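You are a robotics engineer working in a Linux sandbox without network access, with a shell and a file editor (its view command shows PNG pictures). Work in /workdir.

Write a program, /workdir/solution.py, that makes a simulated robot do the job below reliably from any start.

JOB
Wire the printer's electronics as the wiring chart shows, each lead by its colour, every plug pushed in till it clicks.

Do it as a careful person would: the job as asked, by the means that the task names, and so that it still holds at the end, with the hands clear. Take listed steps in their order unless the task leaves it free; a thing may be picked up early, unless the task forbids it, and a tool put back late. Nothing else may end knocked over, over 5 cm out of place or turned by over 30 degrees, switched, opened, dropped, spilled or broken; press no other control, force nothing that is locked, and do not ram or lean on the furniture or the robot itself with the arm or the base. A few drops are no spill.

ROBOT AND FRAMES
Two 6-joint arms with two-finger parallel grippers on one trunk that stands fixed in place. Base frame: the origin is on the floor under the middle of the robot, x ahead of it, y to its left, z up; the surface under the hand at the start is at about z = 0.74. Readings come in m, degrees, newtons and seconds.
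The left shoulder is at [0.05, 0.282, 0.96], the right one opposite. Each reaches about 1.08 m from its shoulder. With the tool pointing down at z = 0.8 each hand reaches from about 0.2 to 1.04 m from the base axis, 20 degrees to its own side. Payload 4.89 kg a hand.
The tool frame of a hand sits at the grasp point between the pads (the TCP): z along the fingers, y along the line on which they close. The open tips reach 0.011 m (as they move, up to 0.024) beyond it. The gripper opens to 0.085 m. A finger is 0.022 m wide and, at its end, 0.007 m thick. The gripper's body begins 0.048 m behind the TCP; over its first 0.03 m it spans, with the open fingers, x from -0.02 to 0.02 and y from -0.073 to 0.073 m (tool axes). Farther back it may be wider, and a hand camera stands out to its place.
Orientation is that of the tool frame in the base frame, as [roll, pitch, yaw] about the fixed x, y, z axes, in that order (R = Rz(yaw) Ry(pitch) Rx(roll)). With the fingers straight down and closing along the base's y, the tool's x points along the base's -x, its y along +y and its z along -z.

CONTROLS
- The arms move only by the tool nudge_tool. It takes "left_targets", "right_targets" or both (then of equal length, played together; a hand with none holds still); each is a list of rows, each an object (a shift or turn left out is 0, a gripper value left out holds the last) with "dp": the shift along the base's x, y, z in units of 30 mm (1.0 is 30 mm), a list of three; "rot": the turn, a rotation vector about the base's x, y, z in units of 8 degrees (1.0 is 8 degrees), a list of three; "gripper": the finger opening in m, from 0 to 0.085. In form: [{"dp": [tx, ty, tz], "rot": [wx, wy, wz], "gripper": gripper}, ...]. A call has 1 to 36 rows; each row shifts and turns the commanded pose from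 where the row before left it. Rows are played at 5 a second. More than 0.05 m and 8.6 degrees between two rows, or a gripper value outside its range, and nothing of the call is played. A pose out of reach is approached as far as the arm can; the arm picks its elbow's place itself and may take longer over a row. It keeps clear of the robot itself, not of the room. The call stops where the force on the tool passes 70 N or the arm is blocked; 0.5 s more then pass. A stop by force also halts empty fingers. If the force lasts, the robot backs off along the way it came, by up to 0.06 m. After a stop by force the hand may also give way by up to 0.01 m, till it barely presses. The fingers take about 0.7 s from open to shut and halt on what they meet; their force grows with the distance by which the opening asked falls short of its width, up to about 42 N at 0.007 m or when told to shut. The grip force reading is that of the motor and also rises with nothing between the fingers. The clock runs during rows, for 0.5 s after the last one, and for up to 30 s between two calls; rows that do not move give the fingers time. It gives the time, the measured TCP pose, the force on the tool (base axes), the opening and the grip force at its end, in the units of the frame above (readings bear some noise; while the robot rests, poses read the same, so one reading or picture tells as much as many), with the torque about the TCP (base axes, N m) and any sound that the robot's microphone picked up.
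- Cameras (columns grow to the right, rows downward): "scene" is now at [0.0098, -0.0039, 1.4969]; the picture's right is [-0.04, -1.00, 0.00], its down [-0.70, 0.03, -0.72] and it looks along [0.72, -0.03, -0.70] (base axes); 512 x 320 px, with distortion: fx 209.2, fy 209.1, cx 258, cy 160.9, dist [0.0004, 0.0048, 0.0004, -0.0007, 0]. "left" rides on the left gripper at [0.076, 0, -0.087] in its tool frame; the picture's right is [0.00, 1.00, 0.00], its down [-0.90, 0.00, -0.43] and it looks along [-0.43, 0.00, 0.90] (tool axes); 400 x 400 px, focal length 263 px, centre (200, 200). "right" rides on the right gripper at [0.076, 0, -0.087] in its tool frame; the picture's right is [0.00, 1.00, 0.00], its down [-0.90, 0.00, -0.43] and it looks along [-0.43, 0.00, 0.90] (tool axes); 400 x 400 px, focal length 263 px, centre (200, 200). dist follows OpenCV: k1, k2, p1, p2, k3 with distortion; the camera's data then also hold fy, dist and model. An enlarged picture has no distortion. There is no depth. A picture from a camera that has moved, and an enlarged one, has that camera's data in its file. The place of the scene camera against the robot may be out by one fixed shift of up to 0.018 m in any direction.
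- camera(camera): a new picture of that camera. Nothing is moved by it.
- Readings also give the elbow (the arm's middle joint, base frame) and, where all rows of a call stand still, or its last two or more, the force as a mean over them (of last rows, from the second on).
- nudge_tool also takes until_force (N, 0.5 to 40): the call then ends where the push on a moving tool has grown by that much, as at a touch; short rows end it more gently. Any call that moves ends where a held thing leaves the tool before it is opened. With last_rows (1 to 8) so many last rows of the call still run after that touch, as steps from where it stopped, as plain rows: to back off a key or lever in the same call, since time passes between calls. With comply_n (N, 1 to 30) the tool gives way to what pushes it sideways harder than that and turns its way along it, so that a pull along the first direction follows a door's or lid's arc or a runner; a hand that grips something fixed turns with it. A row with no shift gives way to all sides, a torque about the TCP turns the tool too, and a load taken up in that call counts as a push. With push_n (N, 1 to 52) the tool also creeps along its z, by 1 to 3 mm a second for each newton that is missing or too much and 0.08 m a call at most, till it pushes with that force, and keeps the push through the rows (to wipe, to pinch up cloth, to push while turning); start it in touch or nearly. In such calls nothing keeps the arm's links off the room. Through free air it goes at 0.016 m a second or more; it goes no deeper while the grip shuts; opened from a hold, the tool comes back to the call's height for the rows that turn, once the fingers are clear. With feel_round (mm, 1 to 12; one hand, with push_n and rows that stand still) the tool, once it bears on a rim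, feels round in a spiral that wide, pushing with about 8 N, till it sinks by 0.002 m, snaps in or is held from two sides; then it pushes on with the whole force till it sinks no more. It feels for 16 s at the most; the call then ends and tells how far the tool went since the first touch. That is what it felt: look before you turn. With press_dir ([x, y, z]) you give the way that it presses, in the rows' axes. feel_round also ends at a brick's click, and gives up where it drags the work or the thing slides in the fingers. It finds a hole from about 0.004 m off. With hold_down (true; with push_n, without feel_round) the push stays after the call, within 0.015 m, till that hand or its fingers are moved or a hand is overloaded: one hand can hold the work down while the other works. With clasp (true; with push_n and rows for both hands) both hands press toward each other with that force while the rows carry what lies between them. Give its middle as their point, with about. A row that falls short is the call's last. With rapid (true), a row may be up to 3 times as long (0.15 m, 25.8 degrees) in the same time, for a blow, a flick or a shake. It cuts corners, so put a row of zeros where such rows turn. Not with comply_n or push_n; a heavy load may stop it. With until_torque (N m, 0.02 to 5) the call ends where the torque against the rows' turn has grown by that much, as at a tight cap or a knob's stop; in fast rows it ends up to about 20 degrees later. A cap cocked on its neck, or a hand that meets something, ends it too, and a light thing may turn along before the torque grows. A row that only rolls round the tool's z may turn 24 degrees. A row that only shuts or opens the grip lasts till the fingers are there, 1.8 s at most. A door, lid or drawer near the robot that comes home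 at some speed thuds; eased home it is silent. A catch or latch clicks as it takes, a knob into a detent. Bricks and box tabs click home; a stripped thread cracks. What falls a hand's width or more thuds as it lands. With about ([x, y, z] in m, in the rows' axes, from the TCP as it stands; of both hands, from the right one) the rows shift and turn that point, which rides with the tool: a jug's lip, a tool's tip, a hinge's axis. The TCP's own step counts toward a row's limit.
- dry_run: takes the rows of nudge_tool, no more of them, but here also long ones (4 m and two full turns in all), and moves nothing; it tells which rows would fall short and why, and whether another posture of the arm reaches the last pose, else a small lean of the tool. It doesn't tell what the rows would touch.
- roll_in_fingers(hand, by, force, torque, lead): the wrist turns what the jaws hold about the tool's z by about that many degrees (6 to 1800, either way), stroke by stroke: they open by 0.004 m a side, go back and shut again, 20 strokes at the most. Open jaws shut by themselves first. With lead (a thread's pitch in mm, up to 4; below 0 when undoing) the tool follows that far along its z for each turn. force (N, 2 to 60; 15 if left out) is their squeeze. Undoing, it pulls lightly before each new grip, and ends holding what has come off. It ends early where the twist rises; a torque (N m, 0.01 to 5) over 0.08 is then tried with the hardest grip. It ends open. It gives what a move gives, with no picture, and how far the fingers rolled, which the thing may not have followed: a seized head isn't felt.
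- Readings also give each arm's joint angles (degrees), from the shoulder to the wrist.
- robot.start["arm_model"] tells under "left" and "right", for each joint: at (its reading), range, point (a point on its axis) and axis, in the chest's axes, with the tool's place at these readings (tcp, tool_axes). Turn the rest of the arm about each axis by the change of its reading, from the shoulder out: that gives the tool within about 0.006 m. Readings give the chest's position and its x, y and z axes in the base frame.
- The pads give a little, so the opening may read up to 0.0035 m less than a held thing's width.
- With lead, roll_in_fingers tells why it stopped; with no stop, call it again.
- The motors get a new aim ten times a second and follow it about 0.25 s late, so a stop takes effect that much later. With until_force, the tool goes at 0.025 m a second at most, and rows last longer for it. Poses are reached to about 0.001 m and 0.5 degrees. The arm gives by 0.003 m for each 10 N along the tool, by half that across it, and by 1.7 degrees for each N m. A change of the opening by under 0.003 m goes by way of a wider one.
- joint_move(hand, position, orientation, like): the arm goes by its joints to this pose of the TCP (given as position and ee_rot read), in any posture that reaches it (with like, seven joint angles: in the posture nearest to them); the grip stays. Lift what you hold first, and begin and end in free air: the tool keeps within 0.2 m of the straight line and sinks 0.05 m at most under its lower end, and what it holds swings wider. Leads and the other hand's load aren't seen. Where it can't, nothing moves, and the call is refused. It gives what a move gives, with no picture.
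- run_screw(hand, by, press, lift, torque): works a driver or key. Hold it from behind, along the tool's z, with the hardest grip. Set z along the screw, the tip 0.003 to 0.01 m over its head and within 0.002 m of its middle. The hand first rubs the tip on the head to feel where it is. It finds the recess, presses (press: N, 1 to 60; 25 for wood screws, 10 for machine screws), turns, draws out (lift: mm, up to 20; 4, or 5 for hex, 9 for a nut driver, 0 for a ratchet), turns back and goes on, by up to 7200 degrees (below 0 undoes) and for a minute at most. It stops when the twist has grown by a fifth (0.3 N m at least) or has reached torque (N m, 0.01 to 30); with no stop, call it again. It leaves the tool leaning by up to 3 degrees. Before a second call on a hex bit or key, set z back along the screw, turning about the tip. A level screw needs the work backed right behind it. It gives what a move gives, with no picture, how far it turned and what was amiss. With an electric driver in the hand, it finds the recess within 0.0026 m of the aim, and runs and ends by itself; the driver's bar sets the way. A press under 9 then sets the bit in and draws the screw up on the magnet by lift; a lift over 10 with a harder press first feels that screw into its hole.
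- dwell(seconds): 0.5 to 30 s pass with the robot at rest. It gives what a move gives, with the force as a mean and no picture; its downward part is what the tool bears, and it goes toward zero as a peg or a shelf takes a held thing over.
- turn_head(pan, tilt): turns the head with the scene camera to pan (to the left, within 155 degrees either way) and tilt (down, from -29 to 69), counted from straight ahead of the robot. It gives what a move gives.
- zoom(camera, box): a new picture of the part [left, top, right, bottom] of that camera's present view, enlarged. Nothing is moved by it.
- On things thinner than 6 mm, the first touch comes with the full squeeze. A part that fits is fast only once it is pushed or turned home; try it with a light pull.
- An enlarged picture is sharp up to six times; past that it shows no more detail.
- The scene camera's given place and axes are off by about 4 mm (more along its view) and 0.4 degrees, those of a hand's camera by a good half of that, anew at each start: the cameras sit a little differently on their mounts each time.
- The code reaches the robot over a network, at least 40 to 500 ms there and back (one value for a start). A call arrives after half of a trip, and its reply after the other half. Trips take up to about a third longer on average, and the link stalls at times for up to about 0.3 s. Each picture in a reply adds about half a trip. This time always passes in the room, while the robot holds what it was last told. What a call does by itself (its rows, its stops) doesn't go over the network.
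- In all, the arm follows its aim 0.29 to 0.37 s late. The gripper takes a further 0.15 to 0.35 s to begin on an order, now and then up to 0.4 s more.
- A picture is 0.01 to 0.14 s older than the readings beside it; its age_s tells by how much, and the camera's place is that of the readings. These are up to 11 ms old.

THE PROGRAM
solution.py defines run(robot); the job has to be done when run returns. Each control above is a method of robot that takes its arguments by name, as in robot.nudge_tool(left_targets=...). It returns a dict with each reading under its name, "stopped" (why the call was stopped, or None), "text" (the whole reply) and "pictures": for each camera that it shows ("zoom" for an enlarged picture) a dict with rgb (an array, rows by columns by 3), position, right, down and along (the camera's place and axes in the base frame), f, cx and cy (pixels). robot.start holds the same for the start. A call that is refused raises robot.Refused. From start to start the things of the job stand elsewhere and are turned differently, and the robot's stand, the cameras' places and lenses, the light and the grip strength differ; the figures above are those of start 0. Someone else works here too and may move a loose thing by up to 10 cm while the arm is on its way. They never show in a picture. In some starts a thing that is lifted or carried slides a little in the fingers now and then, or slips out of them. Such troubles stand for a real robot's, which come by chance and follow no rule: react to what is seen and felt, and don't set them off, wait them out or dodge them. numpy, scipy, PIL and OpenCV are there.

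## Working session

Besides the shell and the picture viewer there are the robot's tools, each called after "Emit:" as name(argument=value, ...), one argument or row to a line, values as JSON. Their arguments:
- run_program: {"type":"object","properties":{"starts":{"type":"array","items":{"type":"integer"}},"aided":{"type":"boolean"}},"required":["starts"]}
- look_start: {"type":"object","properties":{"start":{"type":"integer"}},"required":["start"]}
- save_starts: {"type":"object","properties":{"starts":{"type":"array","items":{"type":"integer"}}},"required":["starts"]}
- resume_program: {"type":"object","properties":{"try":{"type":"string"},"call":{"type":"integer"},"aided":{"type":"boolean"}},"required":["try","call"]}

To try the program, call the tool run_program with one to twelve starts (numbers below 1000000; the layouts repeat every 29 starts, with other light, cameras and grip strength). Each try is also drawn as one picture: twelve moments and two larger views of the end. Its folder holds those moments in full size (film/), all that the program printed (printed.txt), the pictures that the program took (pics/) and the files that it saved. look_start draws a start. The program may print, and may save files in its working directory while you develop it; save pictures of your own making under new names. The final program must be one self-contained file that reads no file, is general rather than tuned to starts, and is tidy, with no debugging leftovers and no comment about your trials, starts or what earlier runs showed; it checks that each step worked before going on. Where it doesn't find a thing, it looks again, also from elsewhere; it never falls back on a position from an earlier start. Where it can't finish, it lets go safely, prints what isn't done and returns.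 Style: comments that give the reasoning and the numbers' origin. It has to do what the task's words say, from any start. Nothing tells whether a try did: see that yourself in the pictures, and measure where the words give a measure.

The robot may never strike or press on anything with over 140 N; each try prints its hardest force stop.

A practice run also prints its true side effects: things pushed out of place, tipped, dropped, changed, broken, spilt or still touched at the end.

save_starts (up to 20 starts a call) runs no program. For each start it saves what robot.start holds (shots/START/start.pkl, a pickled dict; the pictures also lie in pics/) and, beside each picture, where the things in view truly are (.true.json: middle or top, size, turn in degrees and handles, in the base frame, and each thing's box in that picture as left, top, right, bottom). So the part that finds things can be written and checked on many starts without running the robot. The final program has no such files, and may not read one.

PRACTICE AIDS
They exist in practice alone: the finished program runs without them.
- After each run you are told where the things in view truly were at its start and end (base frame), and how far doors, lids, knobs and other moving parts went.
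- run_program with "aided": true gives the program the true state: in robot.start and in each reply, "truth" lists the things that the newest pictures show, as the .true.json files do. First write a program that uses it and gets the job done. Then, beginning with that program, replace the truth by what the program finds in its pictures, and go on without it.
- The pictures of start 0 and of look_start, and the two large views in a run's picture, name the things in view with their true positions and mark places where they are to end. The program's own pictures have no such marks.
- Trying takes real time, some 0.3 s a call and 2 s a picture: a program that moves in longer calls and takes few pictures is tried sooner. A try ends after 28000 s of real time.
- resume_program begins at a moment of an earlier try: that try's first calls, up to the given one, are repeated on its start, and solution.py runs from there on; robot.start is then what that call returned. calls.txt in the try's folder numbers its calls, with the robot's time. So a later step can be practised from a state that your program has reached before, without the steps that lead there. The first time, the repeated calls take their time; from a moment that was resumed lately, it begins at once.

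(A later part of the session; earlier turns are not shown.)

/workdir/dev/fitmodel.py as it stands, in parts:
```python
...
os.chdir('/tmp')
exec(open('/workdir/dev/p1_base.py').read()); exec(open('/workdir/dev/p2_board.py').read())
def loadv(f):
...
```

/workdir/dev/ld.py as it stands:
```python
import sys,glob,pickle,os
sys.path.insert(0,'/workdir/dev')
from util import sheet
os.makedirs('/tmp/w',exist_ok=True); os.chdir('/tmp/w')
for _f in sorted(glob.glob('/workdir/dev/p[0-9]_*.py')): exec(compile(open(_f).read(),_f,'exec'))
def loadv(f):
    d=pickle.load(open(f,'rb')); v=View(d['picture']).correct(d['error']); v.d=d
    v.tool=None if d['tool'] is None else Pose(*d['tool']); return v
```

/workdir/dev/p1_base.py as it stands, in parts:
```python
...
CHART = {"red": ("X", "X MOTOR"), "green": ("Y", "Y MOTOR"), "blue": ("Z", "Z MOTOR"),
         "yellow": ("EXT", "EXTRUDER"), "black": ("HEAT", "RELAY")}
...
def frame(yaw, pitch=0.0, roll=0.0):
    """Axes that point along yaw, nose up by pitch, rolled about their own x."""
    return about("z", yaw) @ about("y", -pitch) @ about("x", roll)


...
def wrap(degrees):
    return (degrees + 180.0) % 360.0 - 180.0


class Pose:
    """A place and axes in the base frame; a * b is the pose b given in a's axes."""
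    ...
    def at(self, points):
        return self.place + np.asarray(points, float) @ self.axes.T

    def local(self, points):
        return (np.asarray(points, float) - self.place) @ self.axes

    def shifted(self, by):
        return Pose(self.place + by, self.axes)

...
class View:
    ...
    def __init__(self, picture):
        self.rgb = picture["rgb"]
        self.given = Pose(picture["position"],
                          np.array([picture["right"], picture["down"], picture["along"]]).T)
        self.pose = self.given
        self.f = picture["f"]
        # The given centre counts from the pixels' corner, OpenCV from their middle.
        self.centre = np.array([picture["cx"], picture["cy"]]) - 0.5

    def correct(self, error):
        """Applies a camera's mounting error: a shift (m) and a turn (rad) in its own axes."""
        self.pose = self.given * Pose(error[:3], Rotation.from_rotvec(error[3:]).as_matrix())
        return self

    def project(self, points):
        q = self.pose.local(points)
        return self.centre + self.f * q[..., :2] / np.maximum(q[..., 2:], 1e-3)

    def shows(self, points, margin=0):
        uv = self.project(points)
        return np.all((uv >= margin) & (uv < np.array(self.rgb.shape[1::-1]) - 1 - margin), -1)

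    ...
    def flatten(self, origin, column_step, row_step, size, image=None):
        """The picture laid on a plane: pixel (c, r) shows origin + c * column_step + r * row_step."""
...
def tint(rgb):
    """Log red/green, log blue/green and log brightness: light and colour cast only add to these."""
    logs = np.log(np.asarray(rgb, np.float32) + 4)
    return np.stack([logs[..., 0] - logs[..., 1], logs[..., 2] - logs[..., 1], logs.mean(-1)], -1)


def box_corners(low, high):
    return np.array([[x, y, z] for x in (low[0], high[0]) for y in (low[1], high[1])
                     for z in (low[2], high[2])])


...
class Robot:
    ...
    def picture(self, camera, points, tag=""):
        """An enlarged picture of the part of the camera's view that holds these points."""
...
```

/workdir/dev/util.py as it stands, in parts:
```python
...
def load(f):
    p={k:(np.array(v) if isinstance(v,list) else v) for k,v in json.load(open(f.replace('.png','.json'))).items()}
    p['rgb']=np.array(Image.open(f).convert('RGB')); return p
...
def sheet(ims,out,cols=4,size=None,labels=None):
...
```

View /tmp/s.png

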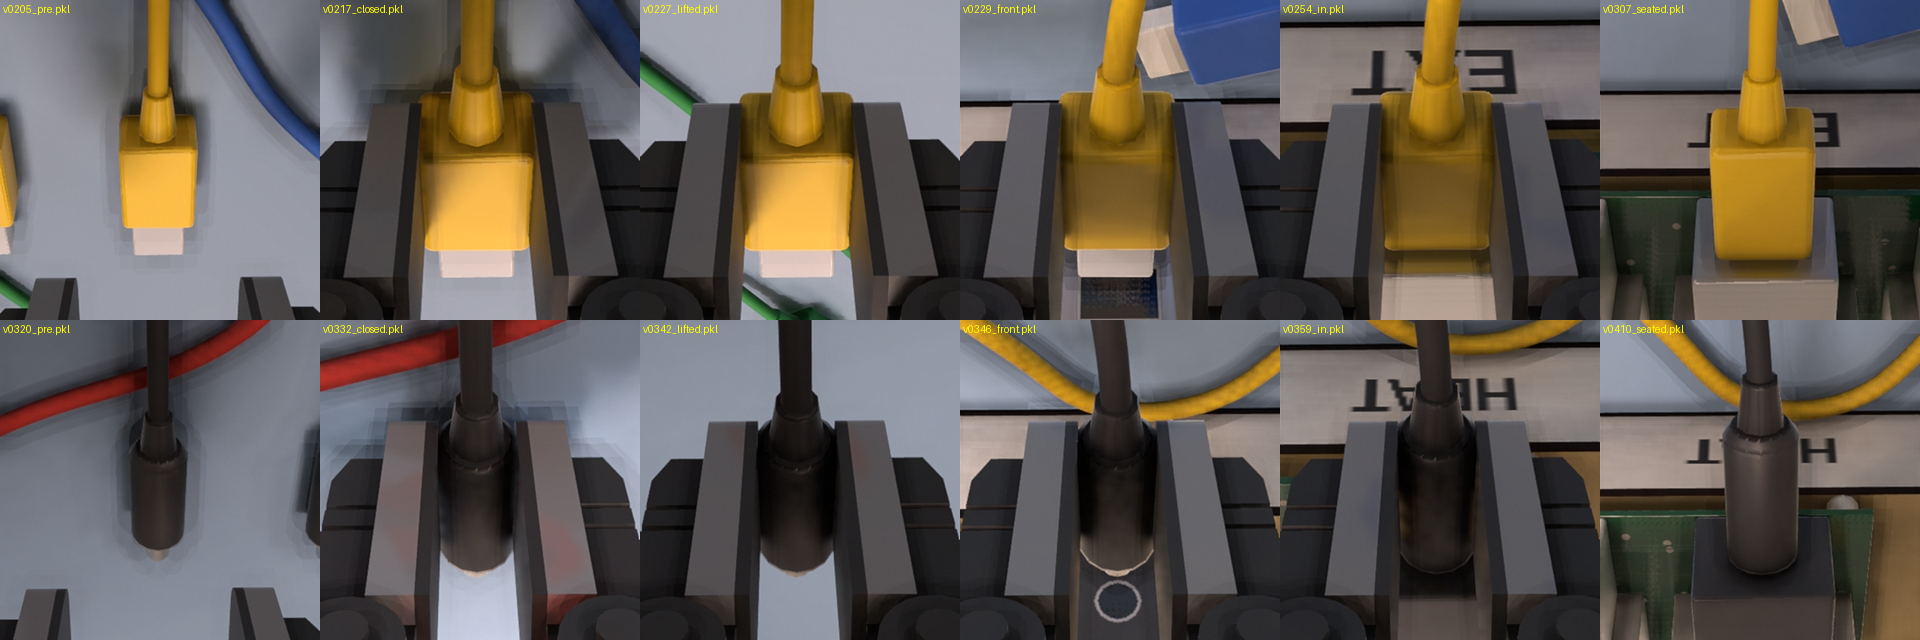

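```bash
cd /workdir/dev; df -h /workdir | tail -1; cat > p3_leads.py <<'E'


# ---------------------------------------------------------------- the leads in pictures

# Each colour's chroma (see tint) less that of the table, as measured in both kinds of camera.
CHROMA = {"red": (1.2, -0.25), "green": (-0.67, -0.73), "blue": (-0.30, 0.45), "yellow": (0.34, -1.26)}
# A plug's frame: origin in the middle of its 24 x 16 x 12 mm body, x towards the tip.  The
# black plug is round and 12 mm thick.  All were measured in enlarged pictures.
TIP_LENGTH = {"red": 0.008, "green": 0.008, "blue": 0.008, "yellow": 0.011, "black": 0.0095}
PLUG_WIDTH = {"red": 0.016, "green": 0.016, "blue": 0.016, "yellow": 0.016, "black": 0.012}
BODY_END, RELIEF_END, PLUG_RADIUS, CABLE_RADIUS = 0.012, 0.022, 0.006, 0.002


def plug_parts(colour):
    """The corners of the plug's coloured parts: body, strain relief and the cable's first 8 mm."""
    ring = np.array([frame(0, 0, turn)[:, 1] for turn in range(0, 360, 30)])

    def rod(*sections):
        return np.concatenate([ring * radius + [x, 0, 0] for x, radius in sections])

    half = np.array([BODY_END, PLUG_WIDTH[colour] / 2, PLUG_RADIUS])
    body = (rod((BODY_END, PLUG_RADIUS), (-BODY_END, PLUG_RADIUS), (-BODY_END - 0.002, 0.004))
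            if colour == "black" else box_corners(-half, half))
    return [body, rod((-BODY_END, 0.0035), (-RELIEF_END, 0.0028)),
            rod((-RELIEF_END, CABLE_RADIUS), (-RELIEF_END - 0.008, CABLE_RADIUS))]


def sort_colours(tints, table, chroma, cell):
    """How much each cell is of each lead's colour, from 0 to 1.  table marks cells that may be table."""
    offset, brightness = tints[..., :2] - chroma, tints[..., 2]
    maps = {}
    for colour, (a, b) in CHROMA.items():
        along, across = (offset @ np.array(v, np.float32) / (a * a + b * b) for v in ((a, b), (b, -a)))
        maps[colour] = np.clip((along - abs(across) - 0.25) / 0.4, 0, 1)
    # Black is what is darker than the table round it and less blue; a shadow keeps the table's hue.
    plain = table & (np.linalg.norm(offset, axis=-1) < 0.15)
    level = np.percentile(brightness[plain], 70) if plain.any() else brightness.max()
    weight = (plain & (abs(brightness - level) < 0.45)).astype(np.float32)
    window = (int(0.06 / cell),) * 2
    around = level + cv2.blur(weight * (brightness - level), window) / (cv2.blur(weight, window) + 0.01)
    darkness = around - brightness + 1.5 * np.minimum(offset @ np.array([0.8, -0.6], np.float32), 0.2)
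    maps["black"] = np.clip((darkness - 0.55) / 0.4, 0, 1) * np.clip(1 - 3 * sum(maps.values()), 0, 1)
    return maps


class Ground:
    """Views from one place, laid on the xy plane of a pose in cells and sorted by the leads' colours."""

    def __init__(self, views, plane, low, high, cell, edge=None, chroma=None):
        """edge is a pose whose x = 0 ends the table; chroma is the table's, if it is known."""
        self.plane, self.low, self.cell = plane, np.array(low, float), cell
        self.eye = plane.local(views[0].pose.place)
        shape = tuple(((high - self.low) / cell).astype(int))
        self.grid = np.moveaxis(np.indices(shape), 0, -1)
        self.seen = np.zeros(shape, bool)
        self.maps = {colour: np.zeros(shape, np.float32) for colour in CHART}
        table = np.ones(shape, bool) if edge is None else edge.local(self.places(self.grid))[..., 0] < 0
        layout = self.places([0, 0]), plane.axes[:, 1] * cell, plane.axes[:, 0] * cell, shape[::-1]
        for view in views:
            pixels_per_cell = cell * view.f / np.linalg.norm(view.pose.place - self.places(np.array(shape) / 2))
            tints = tint(view.flatten(*layout, cv2.GaussianBlur(view.rgb, (0, 0), max(0.5, 0.4 * pixels_per_cell))))
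            free = np.zeros(view.rgb.shape[:2], np.float32)
            free[:view.free_rows] = 1
            shown = view.flatten(*layout, free) > 0.99
            if not (shown & table).any():
                continue
            self.chroma = np.median(tints[shown & table], 0)[:2] if chroma is None else chroma
            for colour, values in sort_colours(tints, shown & table, self.chroma, cell).items():
                self.maps[colour][shown] = values[shown]
            self.seen |= shown
        self.table = table & self.seen
        self.things = np.minimum(sum(self.maps.values()), 1) * self.table

    def places(self, cells):
        flat = self.low + np.asarray(cells) * self.cell
        return self.plane.at(np.concatenate([flat, 0 * flat[..., :1]], -1))

    def cells(self, points):
        """Where points appear on the plane, as seen from the camera."""
        rays = self.plane.local(points) - self.eye
        return (self.eye[:2] - rays[..., :2] * self.eye[2] / rays[..., 2:] - self.low) / self.cell

    def sample(self, values, cells):
        return ndimage.map_coordinates(values, np.moveaxis(cells, -1, 0), order=1)

    def outside(self, parts, pose, cells):
        """How far (m) cells lie outside the outline of convex parts at this pose; below 0 inside."""
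        distances = []
        for part in parts:
            corners = self.cells(pose.at(part))
            hull = corners[cv2.convexHull(corners.astype(np.float32), returnPoints=False)[:, 0]]
            normals = (np.roll(hull, -1, 0) - hull) @ [[0, -1], [1, 0]]
            normals /= np.linalg.norm(normals, axis=1, keepdims=True) + 1e-9
            distances.append((cells @ normals.T - (hull * normals).sum(1)).max(-1))
        return np.min(distances, 0) * self.cell

    def matcher(self, colour, place, radius):
        """A function that gives the misfit between a plug's outline and the cells round a place.

        Cells of other colours count for nothing, as they may hide the plug."""
        middle, reach = self.cells(place).astype(int), int(radius / self.cell)
        window = tuple(slice(max(0, m - reach), max(0, m + reach)) for m in middle)
        cells = self.grid[window][self.seen[window]]
        own = self.maps[colour][tuple(cells.T)]
        weight = np.clip(1 + own - self.things[tuple(cells.T)], 0, 1)
        parts = plug_parts(colour)

        def misfit(pose):
            inside = np.clip(0.5 - self.outside(parts, pose, cells) / (2 * self.cell), 0, 1)
            return weight * (inside - own)

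        return misfit

    def likeness(self, colour, pose):
        """How well the colour fills the plug's outline and ends at it, up to 1."""
        cells = self.cells(pose.place).astype(int) + self.offsets(0.04)
        distance = self.outside(plug_parts(colour), pose, cells)
        own, things = self.sample(self.maps[colour], cells), self.sample(self.things, cells)
        inside, rim = distance < -0.001, (distance > 0.0012) & (distance < 0.004)
        return (own + 0.5 * np.maximum(things - own, 0))[inside].mean() - own[rim].mean()

    def offsets(self, radius):
        reach = int(radius / self.cell)
        return np.moveaxis(np.indices((2 * reach + 1,) * 2), 0, -1).reshape(-1, 2) - reach

    def plugs(self, colour, count):
        """The poses of up to count plugs of this colour that lie on the table, the clearest first."""
        # A 10 mm square fits inside a plug's body, even in part under a cable, but inside no cable.
        filled = cv2.blur(self.maps[colour], (int(0.010 / self.cell),) * 2)
        filled *= ndimage.binary_dilation(self.table, iterations=int(0.008 / self.cell))
        solid = cv2.GaussianBlur(filled, (0, 0), 0.004 / self.cell)
        found = []
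        for _ in range(count + 2):
            peak = np.array(np.unravel_index(np.argmax(solid), solid.shape))
            if solid[tuple(peak)] < 0.45:
                break
            solid[np.abs(self.grid - peak).max(-1) * self.cell < 0.012] = 0
            pose = self.fit_plug(colour, self.places(peak))
            score = self.likeness(colour, pose)
            if score > 0.55 and all(np.linalg.norm(pose.place - other.place) > 0.01 for _, other in found):
                found.append((score, pose))
            self.scores = getattr(self, "scores", []) + [(colour, round(float(score), 2), round(float(filled[tuple(peak)]), 2))]  #DBG
        return [pose for _, pose in sorted(found, key=lambda item: -item[0])[:count]]

    def fit_plug(self, colour, spot):
        """The lying plug that best explains the coloured patch at this spot of the plane."""
        ray = self.plane.at(self.eye) - spot
        middle = spot + ray * (PLUG_RADIUS - CABLE_RADIUS) / ray[2]
        misfit = self.matcher(colour, middle, 0.034)

        def lying(v):
            return Pose(middle + [v[0] / 1000, v[1] / 1000, 0], frame(v[2]))

        trials = sorted(range(0, 360, 20), key=lambda yaw: np.sum(misfit(lying([0, 0, yaw])) ** 2))
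        fits = [least_squares(lambda v: misfit(lying(v)), [0.0, 0.0, yaw], x_scale=[1, 1, 4], ftol=1e-3, max_nfev=15)
                for yaw in trials[:3]]
        return lying(min(fits, key=lambda fit: fit.cost).x)
E
python3 - <<'E'
import re
s=open('/workdir/dev/p1_base.py').read()
s=s.replace("""        self.f = picture["f"]
""","""        self.f = picture["f"]
        self.free_rows = len(self.rgb)  # Rows above the camera's own fingers.
""")
open('/workdir/dev/p1_base.py','w').write(s)
E
cat > /tmp/a.py <<'E'
exec(open('/workdir/dev/ld.py').read())
import json,time
def true_plugs(T,colour):
    out=[]
    for t in (T["things"] if isinstance(T,dict) else T):
        if t["name"]==colour+" plug":
            p=Pose(t["centre"],frame(t["yaw"]+90)); out.append(p.shifted(p.axes[:,0]*(0.005-TIP_LENGTH[colour]/2)))
    return out
ims=[]
for k,b in ((0,(0.8745,0.0798)),(5,(0.8745,0.0798)),(7,(0.7743,-0.0701))):
    T=json.load(open('/workdir/shots/%d/pics/000_scene.true.json'%k))
    views=[loadv(f) for f in sorted(glob.glob('/workdir/runs/010_start%d/v*survey.pkl'%k))]
    plane=Pose([*b,0.742])
    t0=time.time()
    g=Ground(views,plane,[-0.46,-0.55],[0.03,0.6],0.001,plane); t1=time.time()
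    for c in CHART:
        for p in g.plugs(c,2):
            tp=min(true_plugs(T,c),key=lambda q:np.linalg.norm(q.place-p.place))
            print(k,c,np.round(tp.local(p.place)*1000,1),round(wrap(p.yaw-tp.yaw),1))
    print(g.scores,t1-t0,time.time()-t1)
    im=np.zeros(g.seen.shape+(3,))+60*g.table[...,None]
    for c,rgb in dict(red=(255,0,0),green=(0,255,0),blue=(0,80,255),yellow=(255,255,0),black=(255,255,255)).items(): im+=g.maps[c][...,None]*rgb
    ims.append(np.clip(im,0,255).astype(np.uint8)[::-1,::-1])
sheet(ims,'/tmp/s.png',1)
E
python3 /tmp/a.py
```

```text
/dev/vda        252G  1.6G   80G   2% /
0 red [-2.6 -0.4  0. ] 0.2
0 red [-3.1 -1.   0. ] 0.4
0 green [ 2.2 -0.5  0. ] 2.5
0 green [ 1.9 -0.8  0. ] 2.7
0 blue [ 0.9 -1.1  0. ] 1.4
0 blue [ 0.4 -0.5  0. ] 1.6
0 yellow [-2.4 -0.1  0. ] 2.5
0 yellow [-1.7 -0.8  0. ] 2.9
0 black [-4.4  2.2  0. ] -0.1
0 black [-4.9  1.8  0. ] 1.4
[('red', 0.94, 1.0), ('red', 0.95, 1.0), ('red', 0.94, 0.94), ('red', 0.67, 0.87), ('green', 0.94, 1.0), ('green', 0.94, 1.0), ('green', 0.62, 0.95), ('green', 0.6, 0.94), ('blue', 0.94, 1.0), ('blue', 0.95, 1.0), ('blue', 0.6, 0.95), ('blue', 0.59, 0.91), ('yellow', 0.86, 1.0), ('yellow', 0.85, 1.0), ('yellow', 0.8, 0.92), ('yellow', 0.81, 0.91), ('black', 0.87, 0.98), ('black', 0.92, 0.99), ('black', 0.76, 0.88), ('black', 0.86, 0.87)] 0.29392409324645996 3.652024507522583
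5 red [-1. -3.  0.] -0.8
5 red [-0.9 -2.   0. ] -0.9
5 green [1.2 0.5 0. ] 2.6
5 green [0.4 0.6 0. ] 2.4
5 blue [-0.8  1.1  0. ] 2.4
5 blue [-1.8  0.   0. ] 1.0
5 yellow [-1.6 -1.6  0. ] 3.0
5 yellow [-1.8 -1.5  0. ] 2.7
5 black [-3.2 -0.7  0. ] -1.1
5 black [-3.3 -1.   0. ] -1.3
[('red', 0.93, 1.0), ('red', 0.92, 1.0), ('red', 0.65, 0.92), ('red', 0.64, 0.9), ('green', 0.93, 1.0), ('green', 0.93, 1.0), ('green', 0.6, 0.95), ('green', 0.61, 0.97), ('blue', 0.92, 1.0), ('blue', 0.9, 1.0), ('blue', 0.36, 0.95), ('blue', 0.56, 0.88), ('yellow', 0.9, 1.0), ('yellow', 0.91, 1.0), ('yellow', 0.6, 0.94), ('yellow', 0.62, 0.92), ('black', 0.87, 0.86), ('black', 0.86, 0.84), ('black', 0.8, 0.9), ('black', 0.79, 0.89)] 0.24113893508911133 3.941056966781616
7 red [-2.5  0.7  0. ] -0.9
7 red [-2.   0.7  0. ] -0.6
7 green [ 0.5 -1.8  0. ] 2.0
7 green [ 0.3 -1.4  0. ] 1.3
7 blue [-0.1 -0.8  0. ] 2.1
7 blue [-0.2 -0.8  0. ] 2.4
7 yellow [-1.7 -2.   0. ] 1.2
7 yellow [-1.6 -0.7  0. ] 1.8
7 black [-2.1  2.6  0. ] 0.6
7 black [-2.3  3.2  0. ] 0.1
[('red', 0.93, 1.0), ('red', 0.93, 1.0), ('red', 0.65, 0.96), ('red', 0.62, 0.96), ('green', 0.92, 1.0), ('green', 0.92, 1.0), ('green', 0.64, 0.9), ('green', 0.65, 0.86), ('blue', 0.95, 1.0), ('blue', 0.94, 1.0), ('blue', 0.6, 0.98), ('blue', 0.6, 0.97), ('yellow', 0.91, 1.0), ('yellow', 0.91, 1.0), ('yellow', 0.63, 0.93), ('yellow', 0.65, 0.93), ('black', 0.91, 0.97), ('black', 0.91, 0.96), ('black', 0.41, 0.94), ('black', 0.83, 0.75)] 0.23709702491760254 3.3838038444519043
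```

View /tmp/s.png

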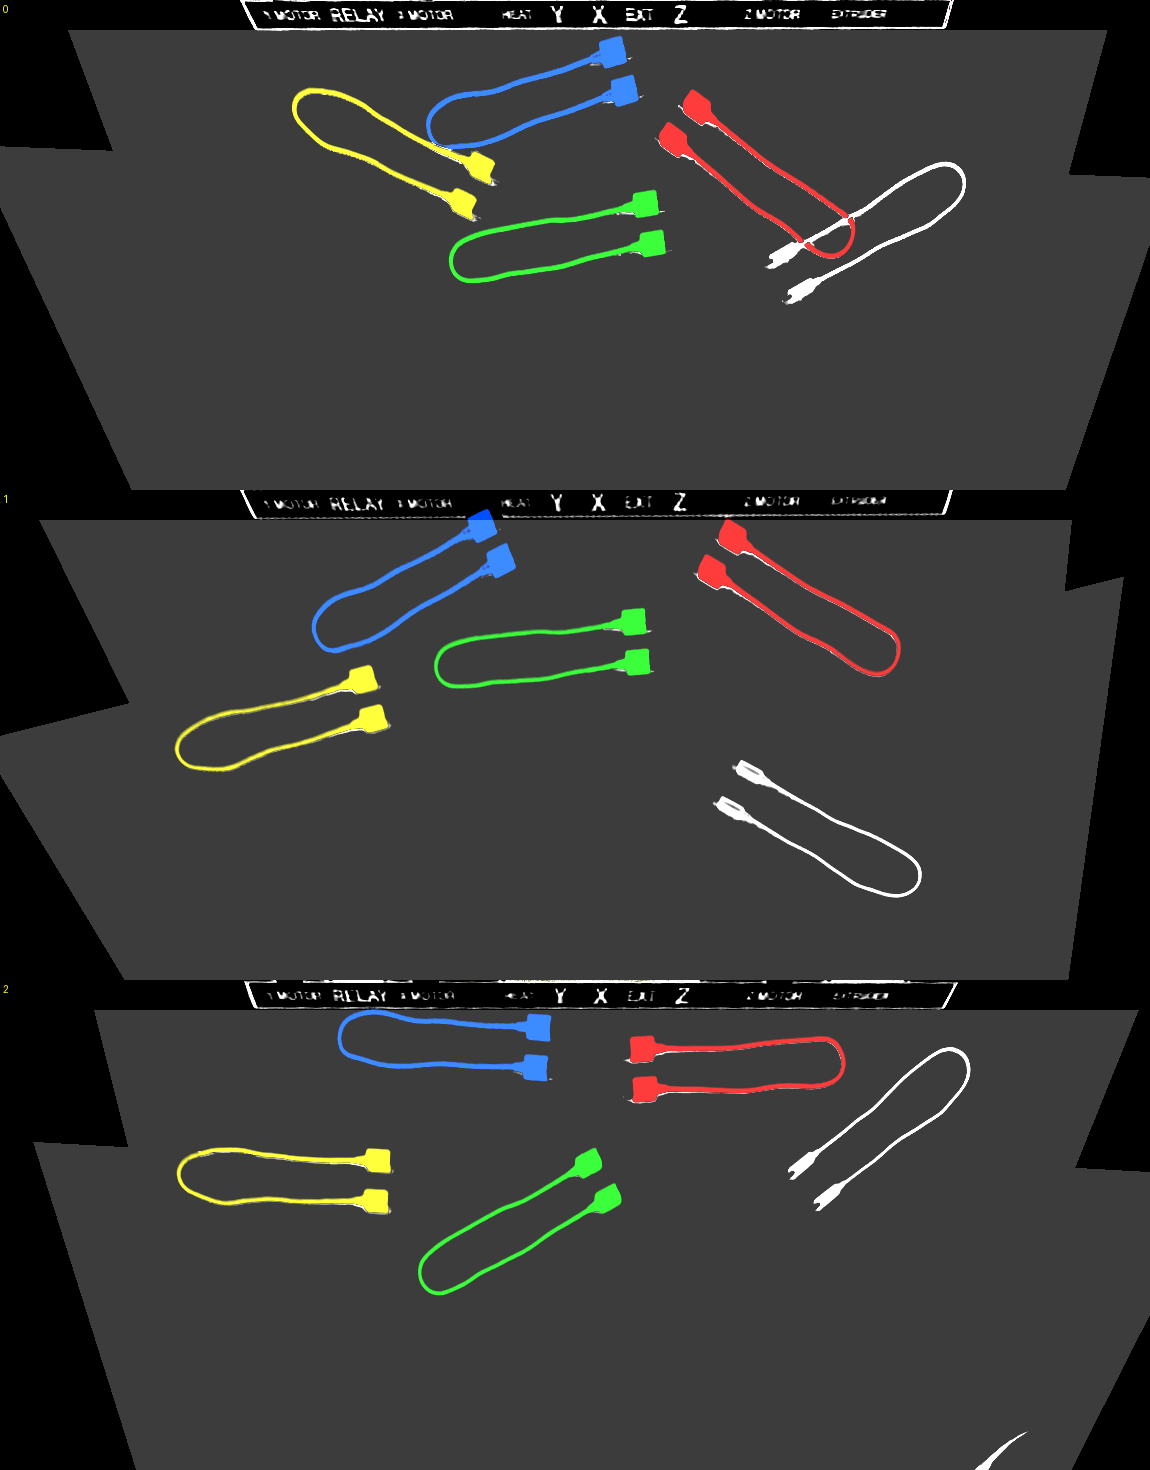

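```bash
cd /workdir/dev; cat >> ld.py <<'E'
import json,time
def true_plugs(T,colour):
    out=[]
    for t in (T["things"] if isinstance(T,dict) else T):
        if t["name"]==colour+" plug":
            p=Pose(t["centre"],frame(t["yaw"]+90)); out.append(p.shifted(p.axes[:,0]*(0.005-TIP_LENGTH[colour]/2)))
    return out
def draw_plug(v,colour,pose,im=None,c=(255,0,255)):
    im=v.rgb.copy() if im is None else im
    for part in plug_parts(colour):
        h=cv2.convexHull(np.round(v.project(pose.at(part))*16).astype(np.int32))
        cv2.polylines(im,[h],True,c,1,cv2.LINE_AA,4)
    return im
def paint(g):
    im=np.zeros(g.seen.shape+(3,))+60*g.table[...,None]
    for c,rgb in dict(red=(255,0,0),green=(0,255,0),blue=(0,80,255),yellow=(255,255,0),black=(255,255,255)).items(): im+=g.maps[c][...,None]*rgb
    return np.clip(im,0,255).astype(np.uint8)[::-1,::-1].copy()
E
cat > /tmp/a.py <<'E'
exec(open('/workdir/dev/ld.py').read())
T=json.load(open('/workdir/shots/0/pics/000_scene.true.json'))
ims=[]
edge=Pose([0.8745,0.0798,0.742])
for f,c,k in (('v0205_pre','yellow',1),('v0320_pre','black',1),('v0116_pre','blue',0)):
    v=loadv('/workdir/runs/011_start0/%s.pkl'%f); tp=true_plugs(T,c)[k]
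    v.given=v.given.shifted(-np.array([-0.08,0.04,0.65] if v.d['camera']=='left' else [0.39,-1,0.11])/1000); v.correct(v.d['error'])
    v.free_rows=330
    g=Ground([v],Pose([*tp.place[:2],0.742],tp.axes),[-0.06,-0.05],[0.06,0.05],0.0007,edge)
    p=g.plugs(c,1)[0]; print(c,np.round(tp.local(p.place)*1000,1),round(wrap(p.yaw-tp.yaw),1),g.scores)
    ims+=[draw_plug(v,c,p),paint(g)]
v=loadv('/workdir/runs/011_start0/v0410_seated.pkl'); v.given=v.given.shifted([0,0,-0.00065]); v.correct(v.d['error'])
ims.append(draw_plug(v,'black',Pose([0.8745-0.012,0.1598,0.7838])))
v=loadv('/workdir/runs/011_start0/v0307_seated.pkl'); v.given=v.given.shifted([0,0,-0.00065]); v.correct(v.d['error'])
ims.append(draw_plug(v,'yellow',Pose([0.8745-0.012,0.0398,0.7838])))
sheet(ims,'/tmp/s.png',4,450)
E
python3 /tmp/a.py
```

```text
yellow [-1.7 -0.7  0. ] -0.1 [('yellow', 0.96, 1.0), ('yellow', 0.96, 1.0), ('yellow', 0.79, 0.84)]
black [-3.  -0.7  0. ] 1.5 [('black', 0.84, 1.0), ('black', 0.86, 1.0), ('black', 0.78, 0.96)]
blue [-1.3  0.2  0. ] 0.2 [('blue', 0.95, 1.0), ('blue', 0.87, 0.92), ('blue', 0.85, 0.93)]
```

View /tmp/s.png

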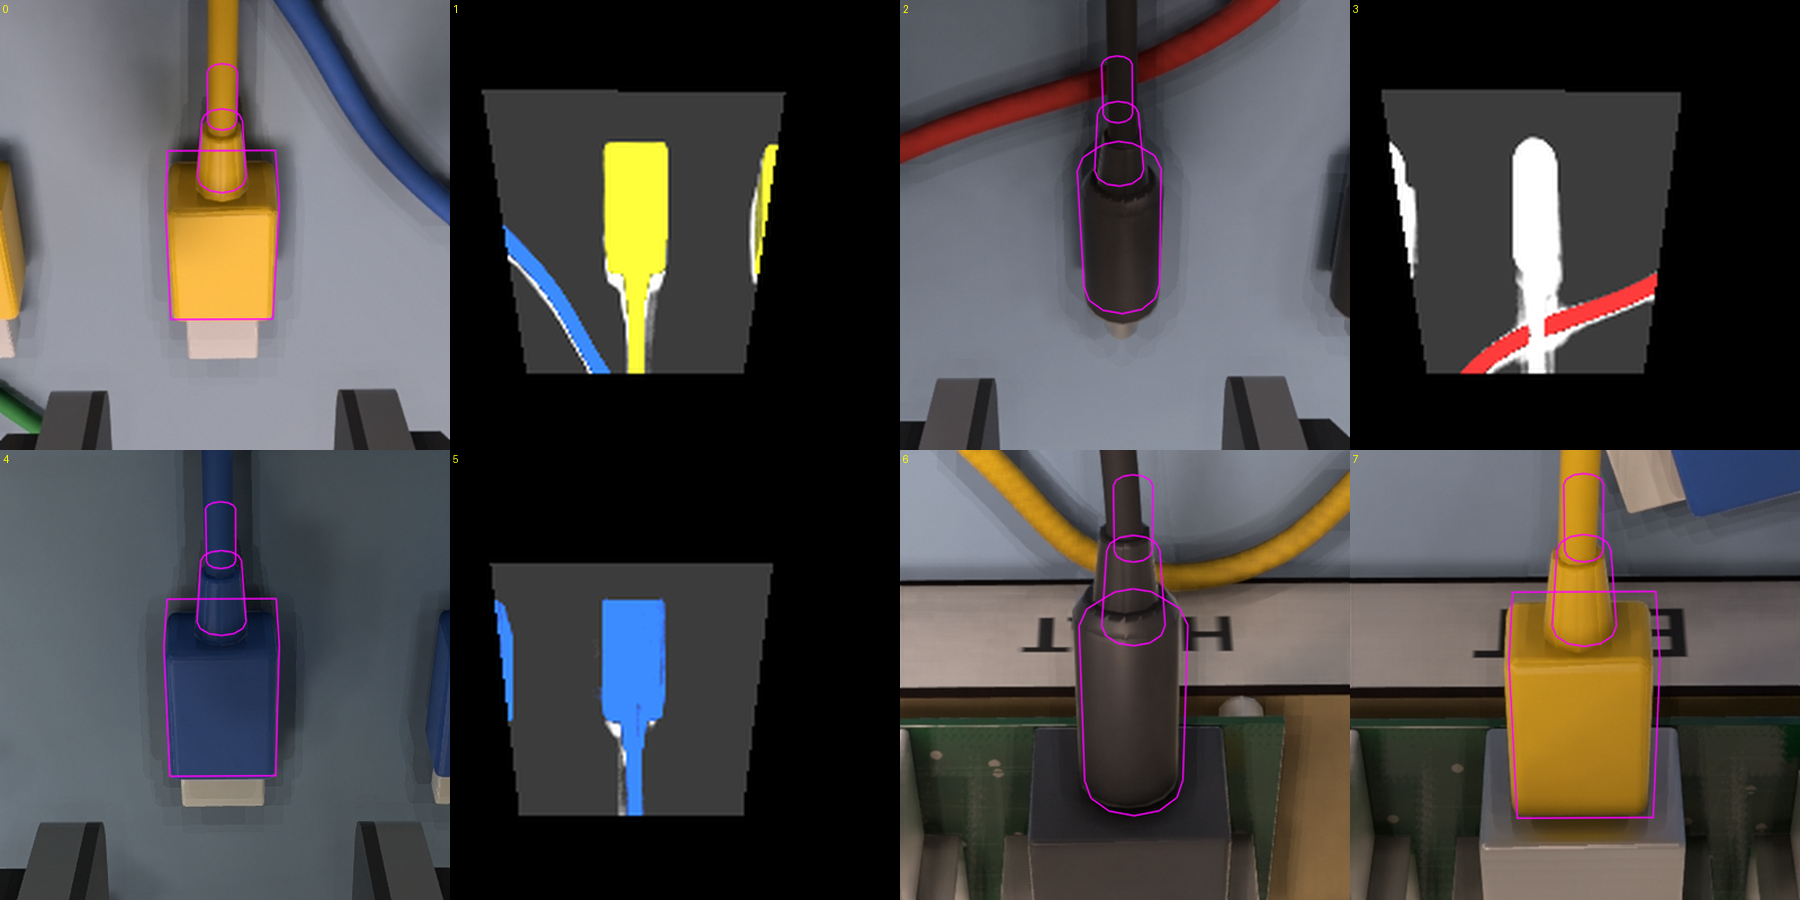

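```bash
cat > /tmp/a.py <<'E'
exec(open('/workdir/dev/ld.py').read())
ims=[]
def show(rgb,blur,up=1):
    t=tint(cv2.GaussianBlur(rgb,(0,0),blur)); m=np.median(t.reshape(-1,3),0); t=t-m
    hue=t[...,:2]@np.array([0.8,-0.6]); 
    a=np.clip(128+hue*500,0,255); b=np.clip(-t[...,2]*160,0,255)
    for x in (rgb,np.repeat(a[...,None],3,2).astype(np.uint8),np.repeat(b[...,None],3,2).astype(np.uint8)): ims.append(cv2.resize(x,(300,300),interpolation=cv2.INTER_NEAREST))
    return hue,t[...,2]
for f in ('v0320_pre','v0116_pre'):
    v=loadv('/workdir/runs/011_start0/%s.pkl'%f); h,b=show(v.rgb,1.5)
    r=250 if f=='v0320_pre' else 70
    for r in (120,200): print(f,r,'\n',np.round(h[r,150:250:4],2),'\n',np.round(b[r,150:250:4],2))
for k,c in ((0,(0.64,-0.12)),(5,(0.61,-0.09)),(7,(0.60,-0.34))):
    for f in sorted(glob.glob('/workdir/runs/010_start%d/v*survey.pkl'%k)):
        v=loadv(f)
        if v.shows(np.array([*c,0.746]),50):
            u,w=v.project([*c,0.746]).astype(int); h,b=show(v.rgb[w-50:w+50,u-50:u+50].copy(),0.5)
            m=b<-0.6; print(k,np.percentile(h[m],[5,25,50,75,95]).round(2),np.percentile(b[m],[5,50,95]).round(2),h[b>-0.1].std().round(3)); break
v=loadv('/workdir/runs/011_start0/v0342_lifted.pkl'); show(v.rgb,1.5)
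sheet(ims,'/tmp/s.png',6)
E
python3 /tmp/a.py
```

```text
v0320_pre 120 
 [ 0.01  0.01  0.02  0.02  0.01  0.01 -0.    0.04  0.24  0.29  0.26  0.24  0.23  0.23  0.21  0.2   0.1  -0.02 -0.02 -0.01 -0.01 -0.02 -0.02 -0.02 -0.01] 
 [-0.4  -0.44 -0.55 -0.71 -0.79 -0.92 -0.91 -1.06 -1.59 -1.62 -1.59 -1.52 -1.44 -1.41 -1.46 -1.56 -1.42 -0.81 -0.69 -0.65 -0.56 -0.49 -0.39 -0.28 -0.24]
v0320_pre 200 
 [-0.01 -0.03 -0.03  0.04  0.13  0.16  0.22  0.23  0.23  0.23  0.22  0.25  0.24  0.25  0.24  0.23  0.22  0.2   0.17  0.17  0.09  0.02  0.01  0.01 -0.  ] 
 [-0.35 -0.5  -0.62 -0.78 -1.15 -1.19 -1.19 -1.17 -1.12 -1.1  -1.09 -1.05 -0.98 -1.01 -1.06 -1.14 -1.16 -1.18 -1.2  -1.2  -1.   -0.19 -0.08 -0.08 -0.08]
v0116_pre 120 
 [-0.02 -0.01 -0.   -0.   -0.01 -0.01 -0.06 -0.33 -0.49 -0.46 -0.36 -0.46 -0.47 -0.5  -0.51 -0.49 -0.27 -0.13 -0.13 -0.1  -0.11 -0.09 -0.08 -0.08 -0.08] 
 [ 0.1   0.02 -0.08 -0.19 -0.29 -0.34 -0.4  -0.33 -0.35 -0.33 -0.24 -0.4  -0.44 -0.51 -0.57 -0.58 -0.59 -0.93 -0.86 -0.81 -0.69 -0.53 -0.38 -0.29 -0.29]
v0116_pre 200 
 [-0.35 -0.31 -0.38 -0.39 -0.39 -0.38 -0.39 -0.4  -0.39 -0.4  -0.4  -0.41 -0.42 -0.43 -0.43 -0.42 -0.42 -0.43 -0.43 -0.42 -0.42 -0.42 -0.47 -0.44 -0.19] 
 [-0.09 -0.09 -0.21 -0.22 -0.24 -0.25 -0.27 -0.27 -0.29 -0.3  -0.32 -0.34 -0.36 -0.38 -0.38 -0.38 -0.38 -0.37 -0.38 -0.38 -0.38 -0.38 -0.45 -0.52 -0.45]
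0 [0.02 0.13 0.19 0.23 1.09] [-1.54 -0.98 -0.63] 0.04
5 [-0.02  0.02  0.1   0.16  0.22] [-1.52 -0.99 -0.63] 0.006
7 [0.02 0.05 0.11 0.18 0.23] [-1.18 -1.05 -0.68] 0.01
```

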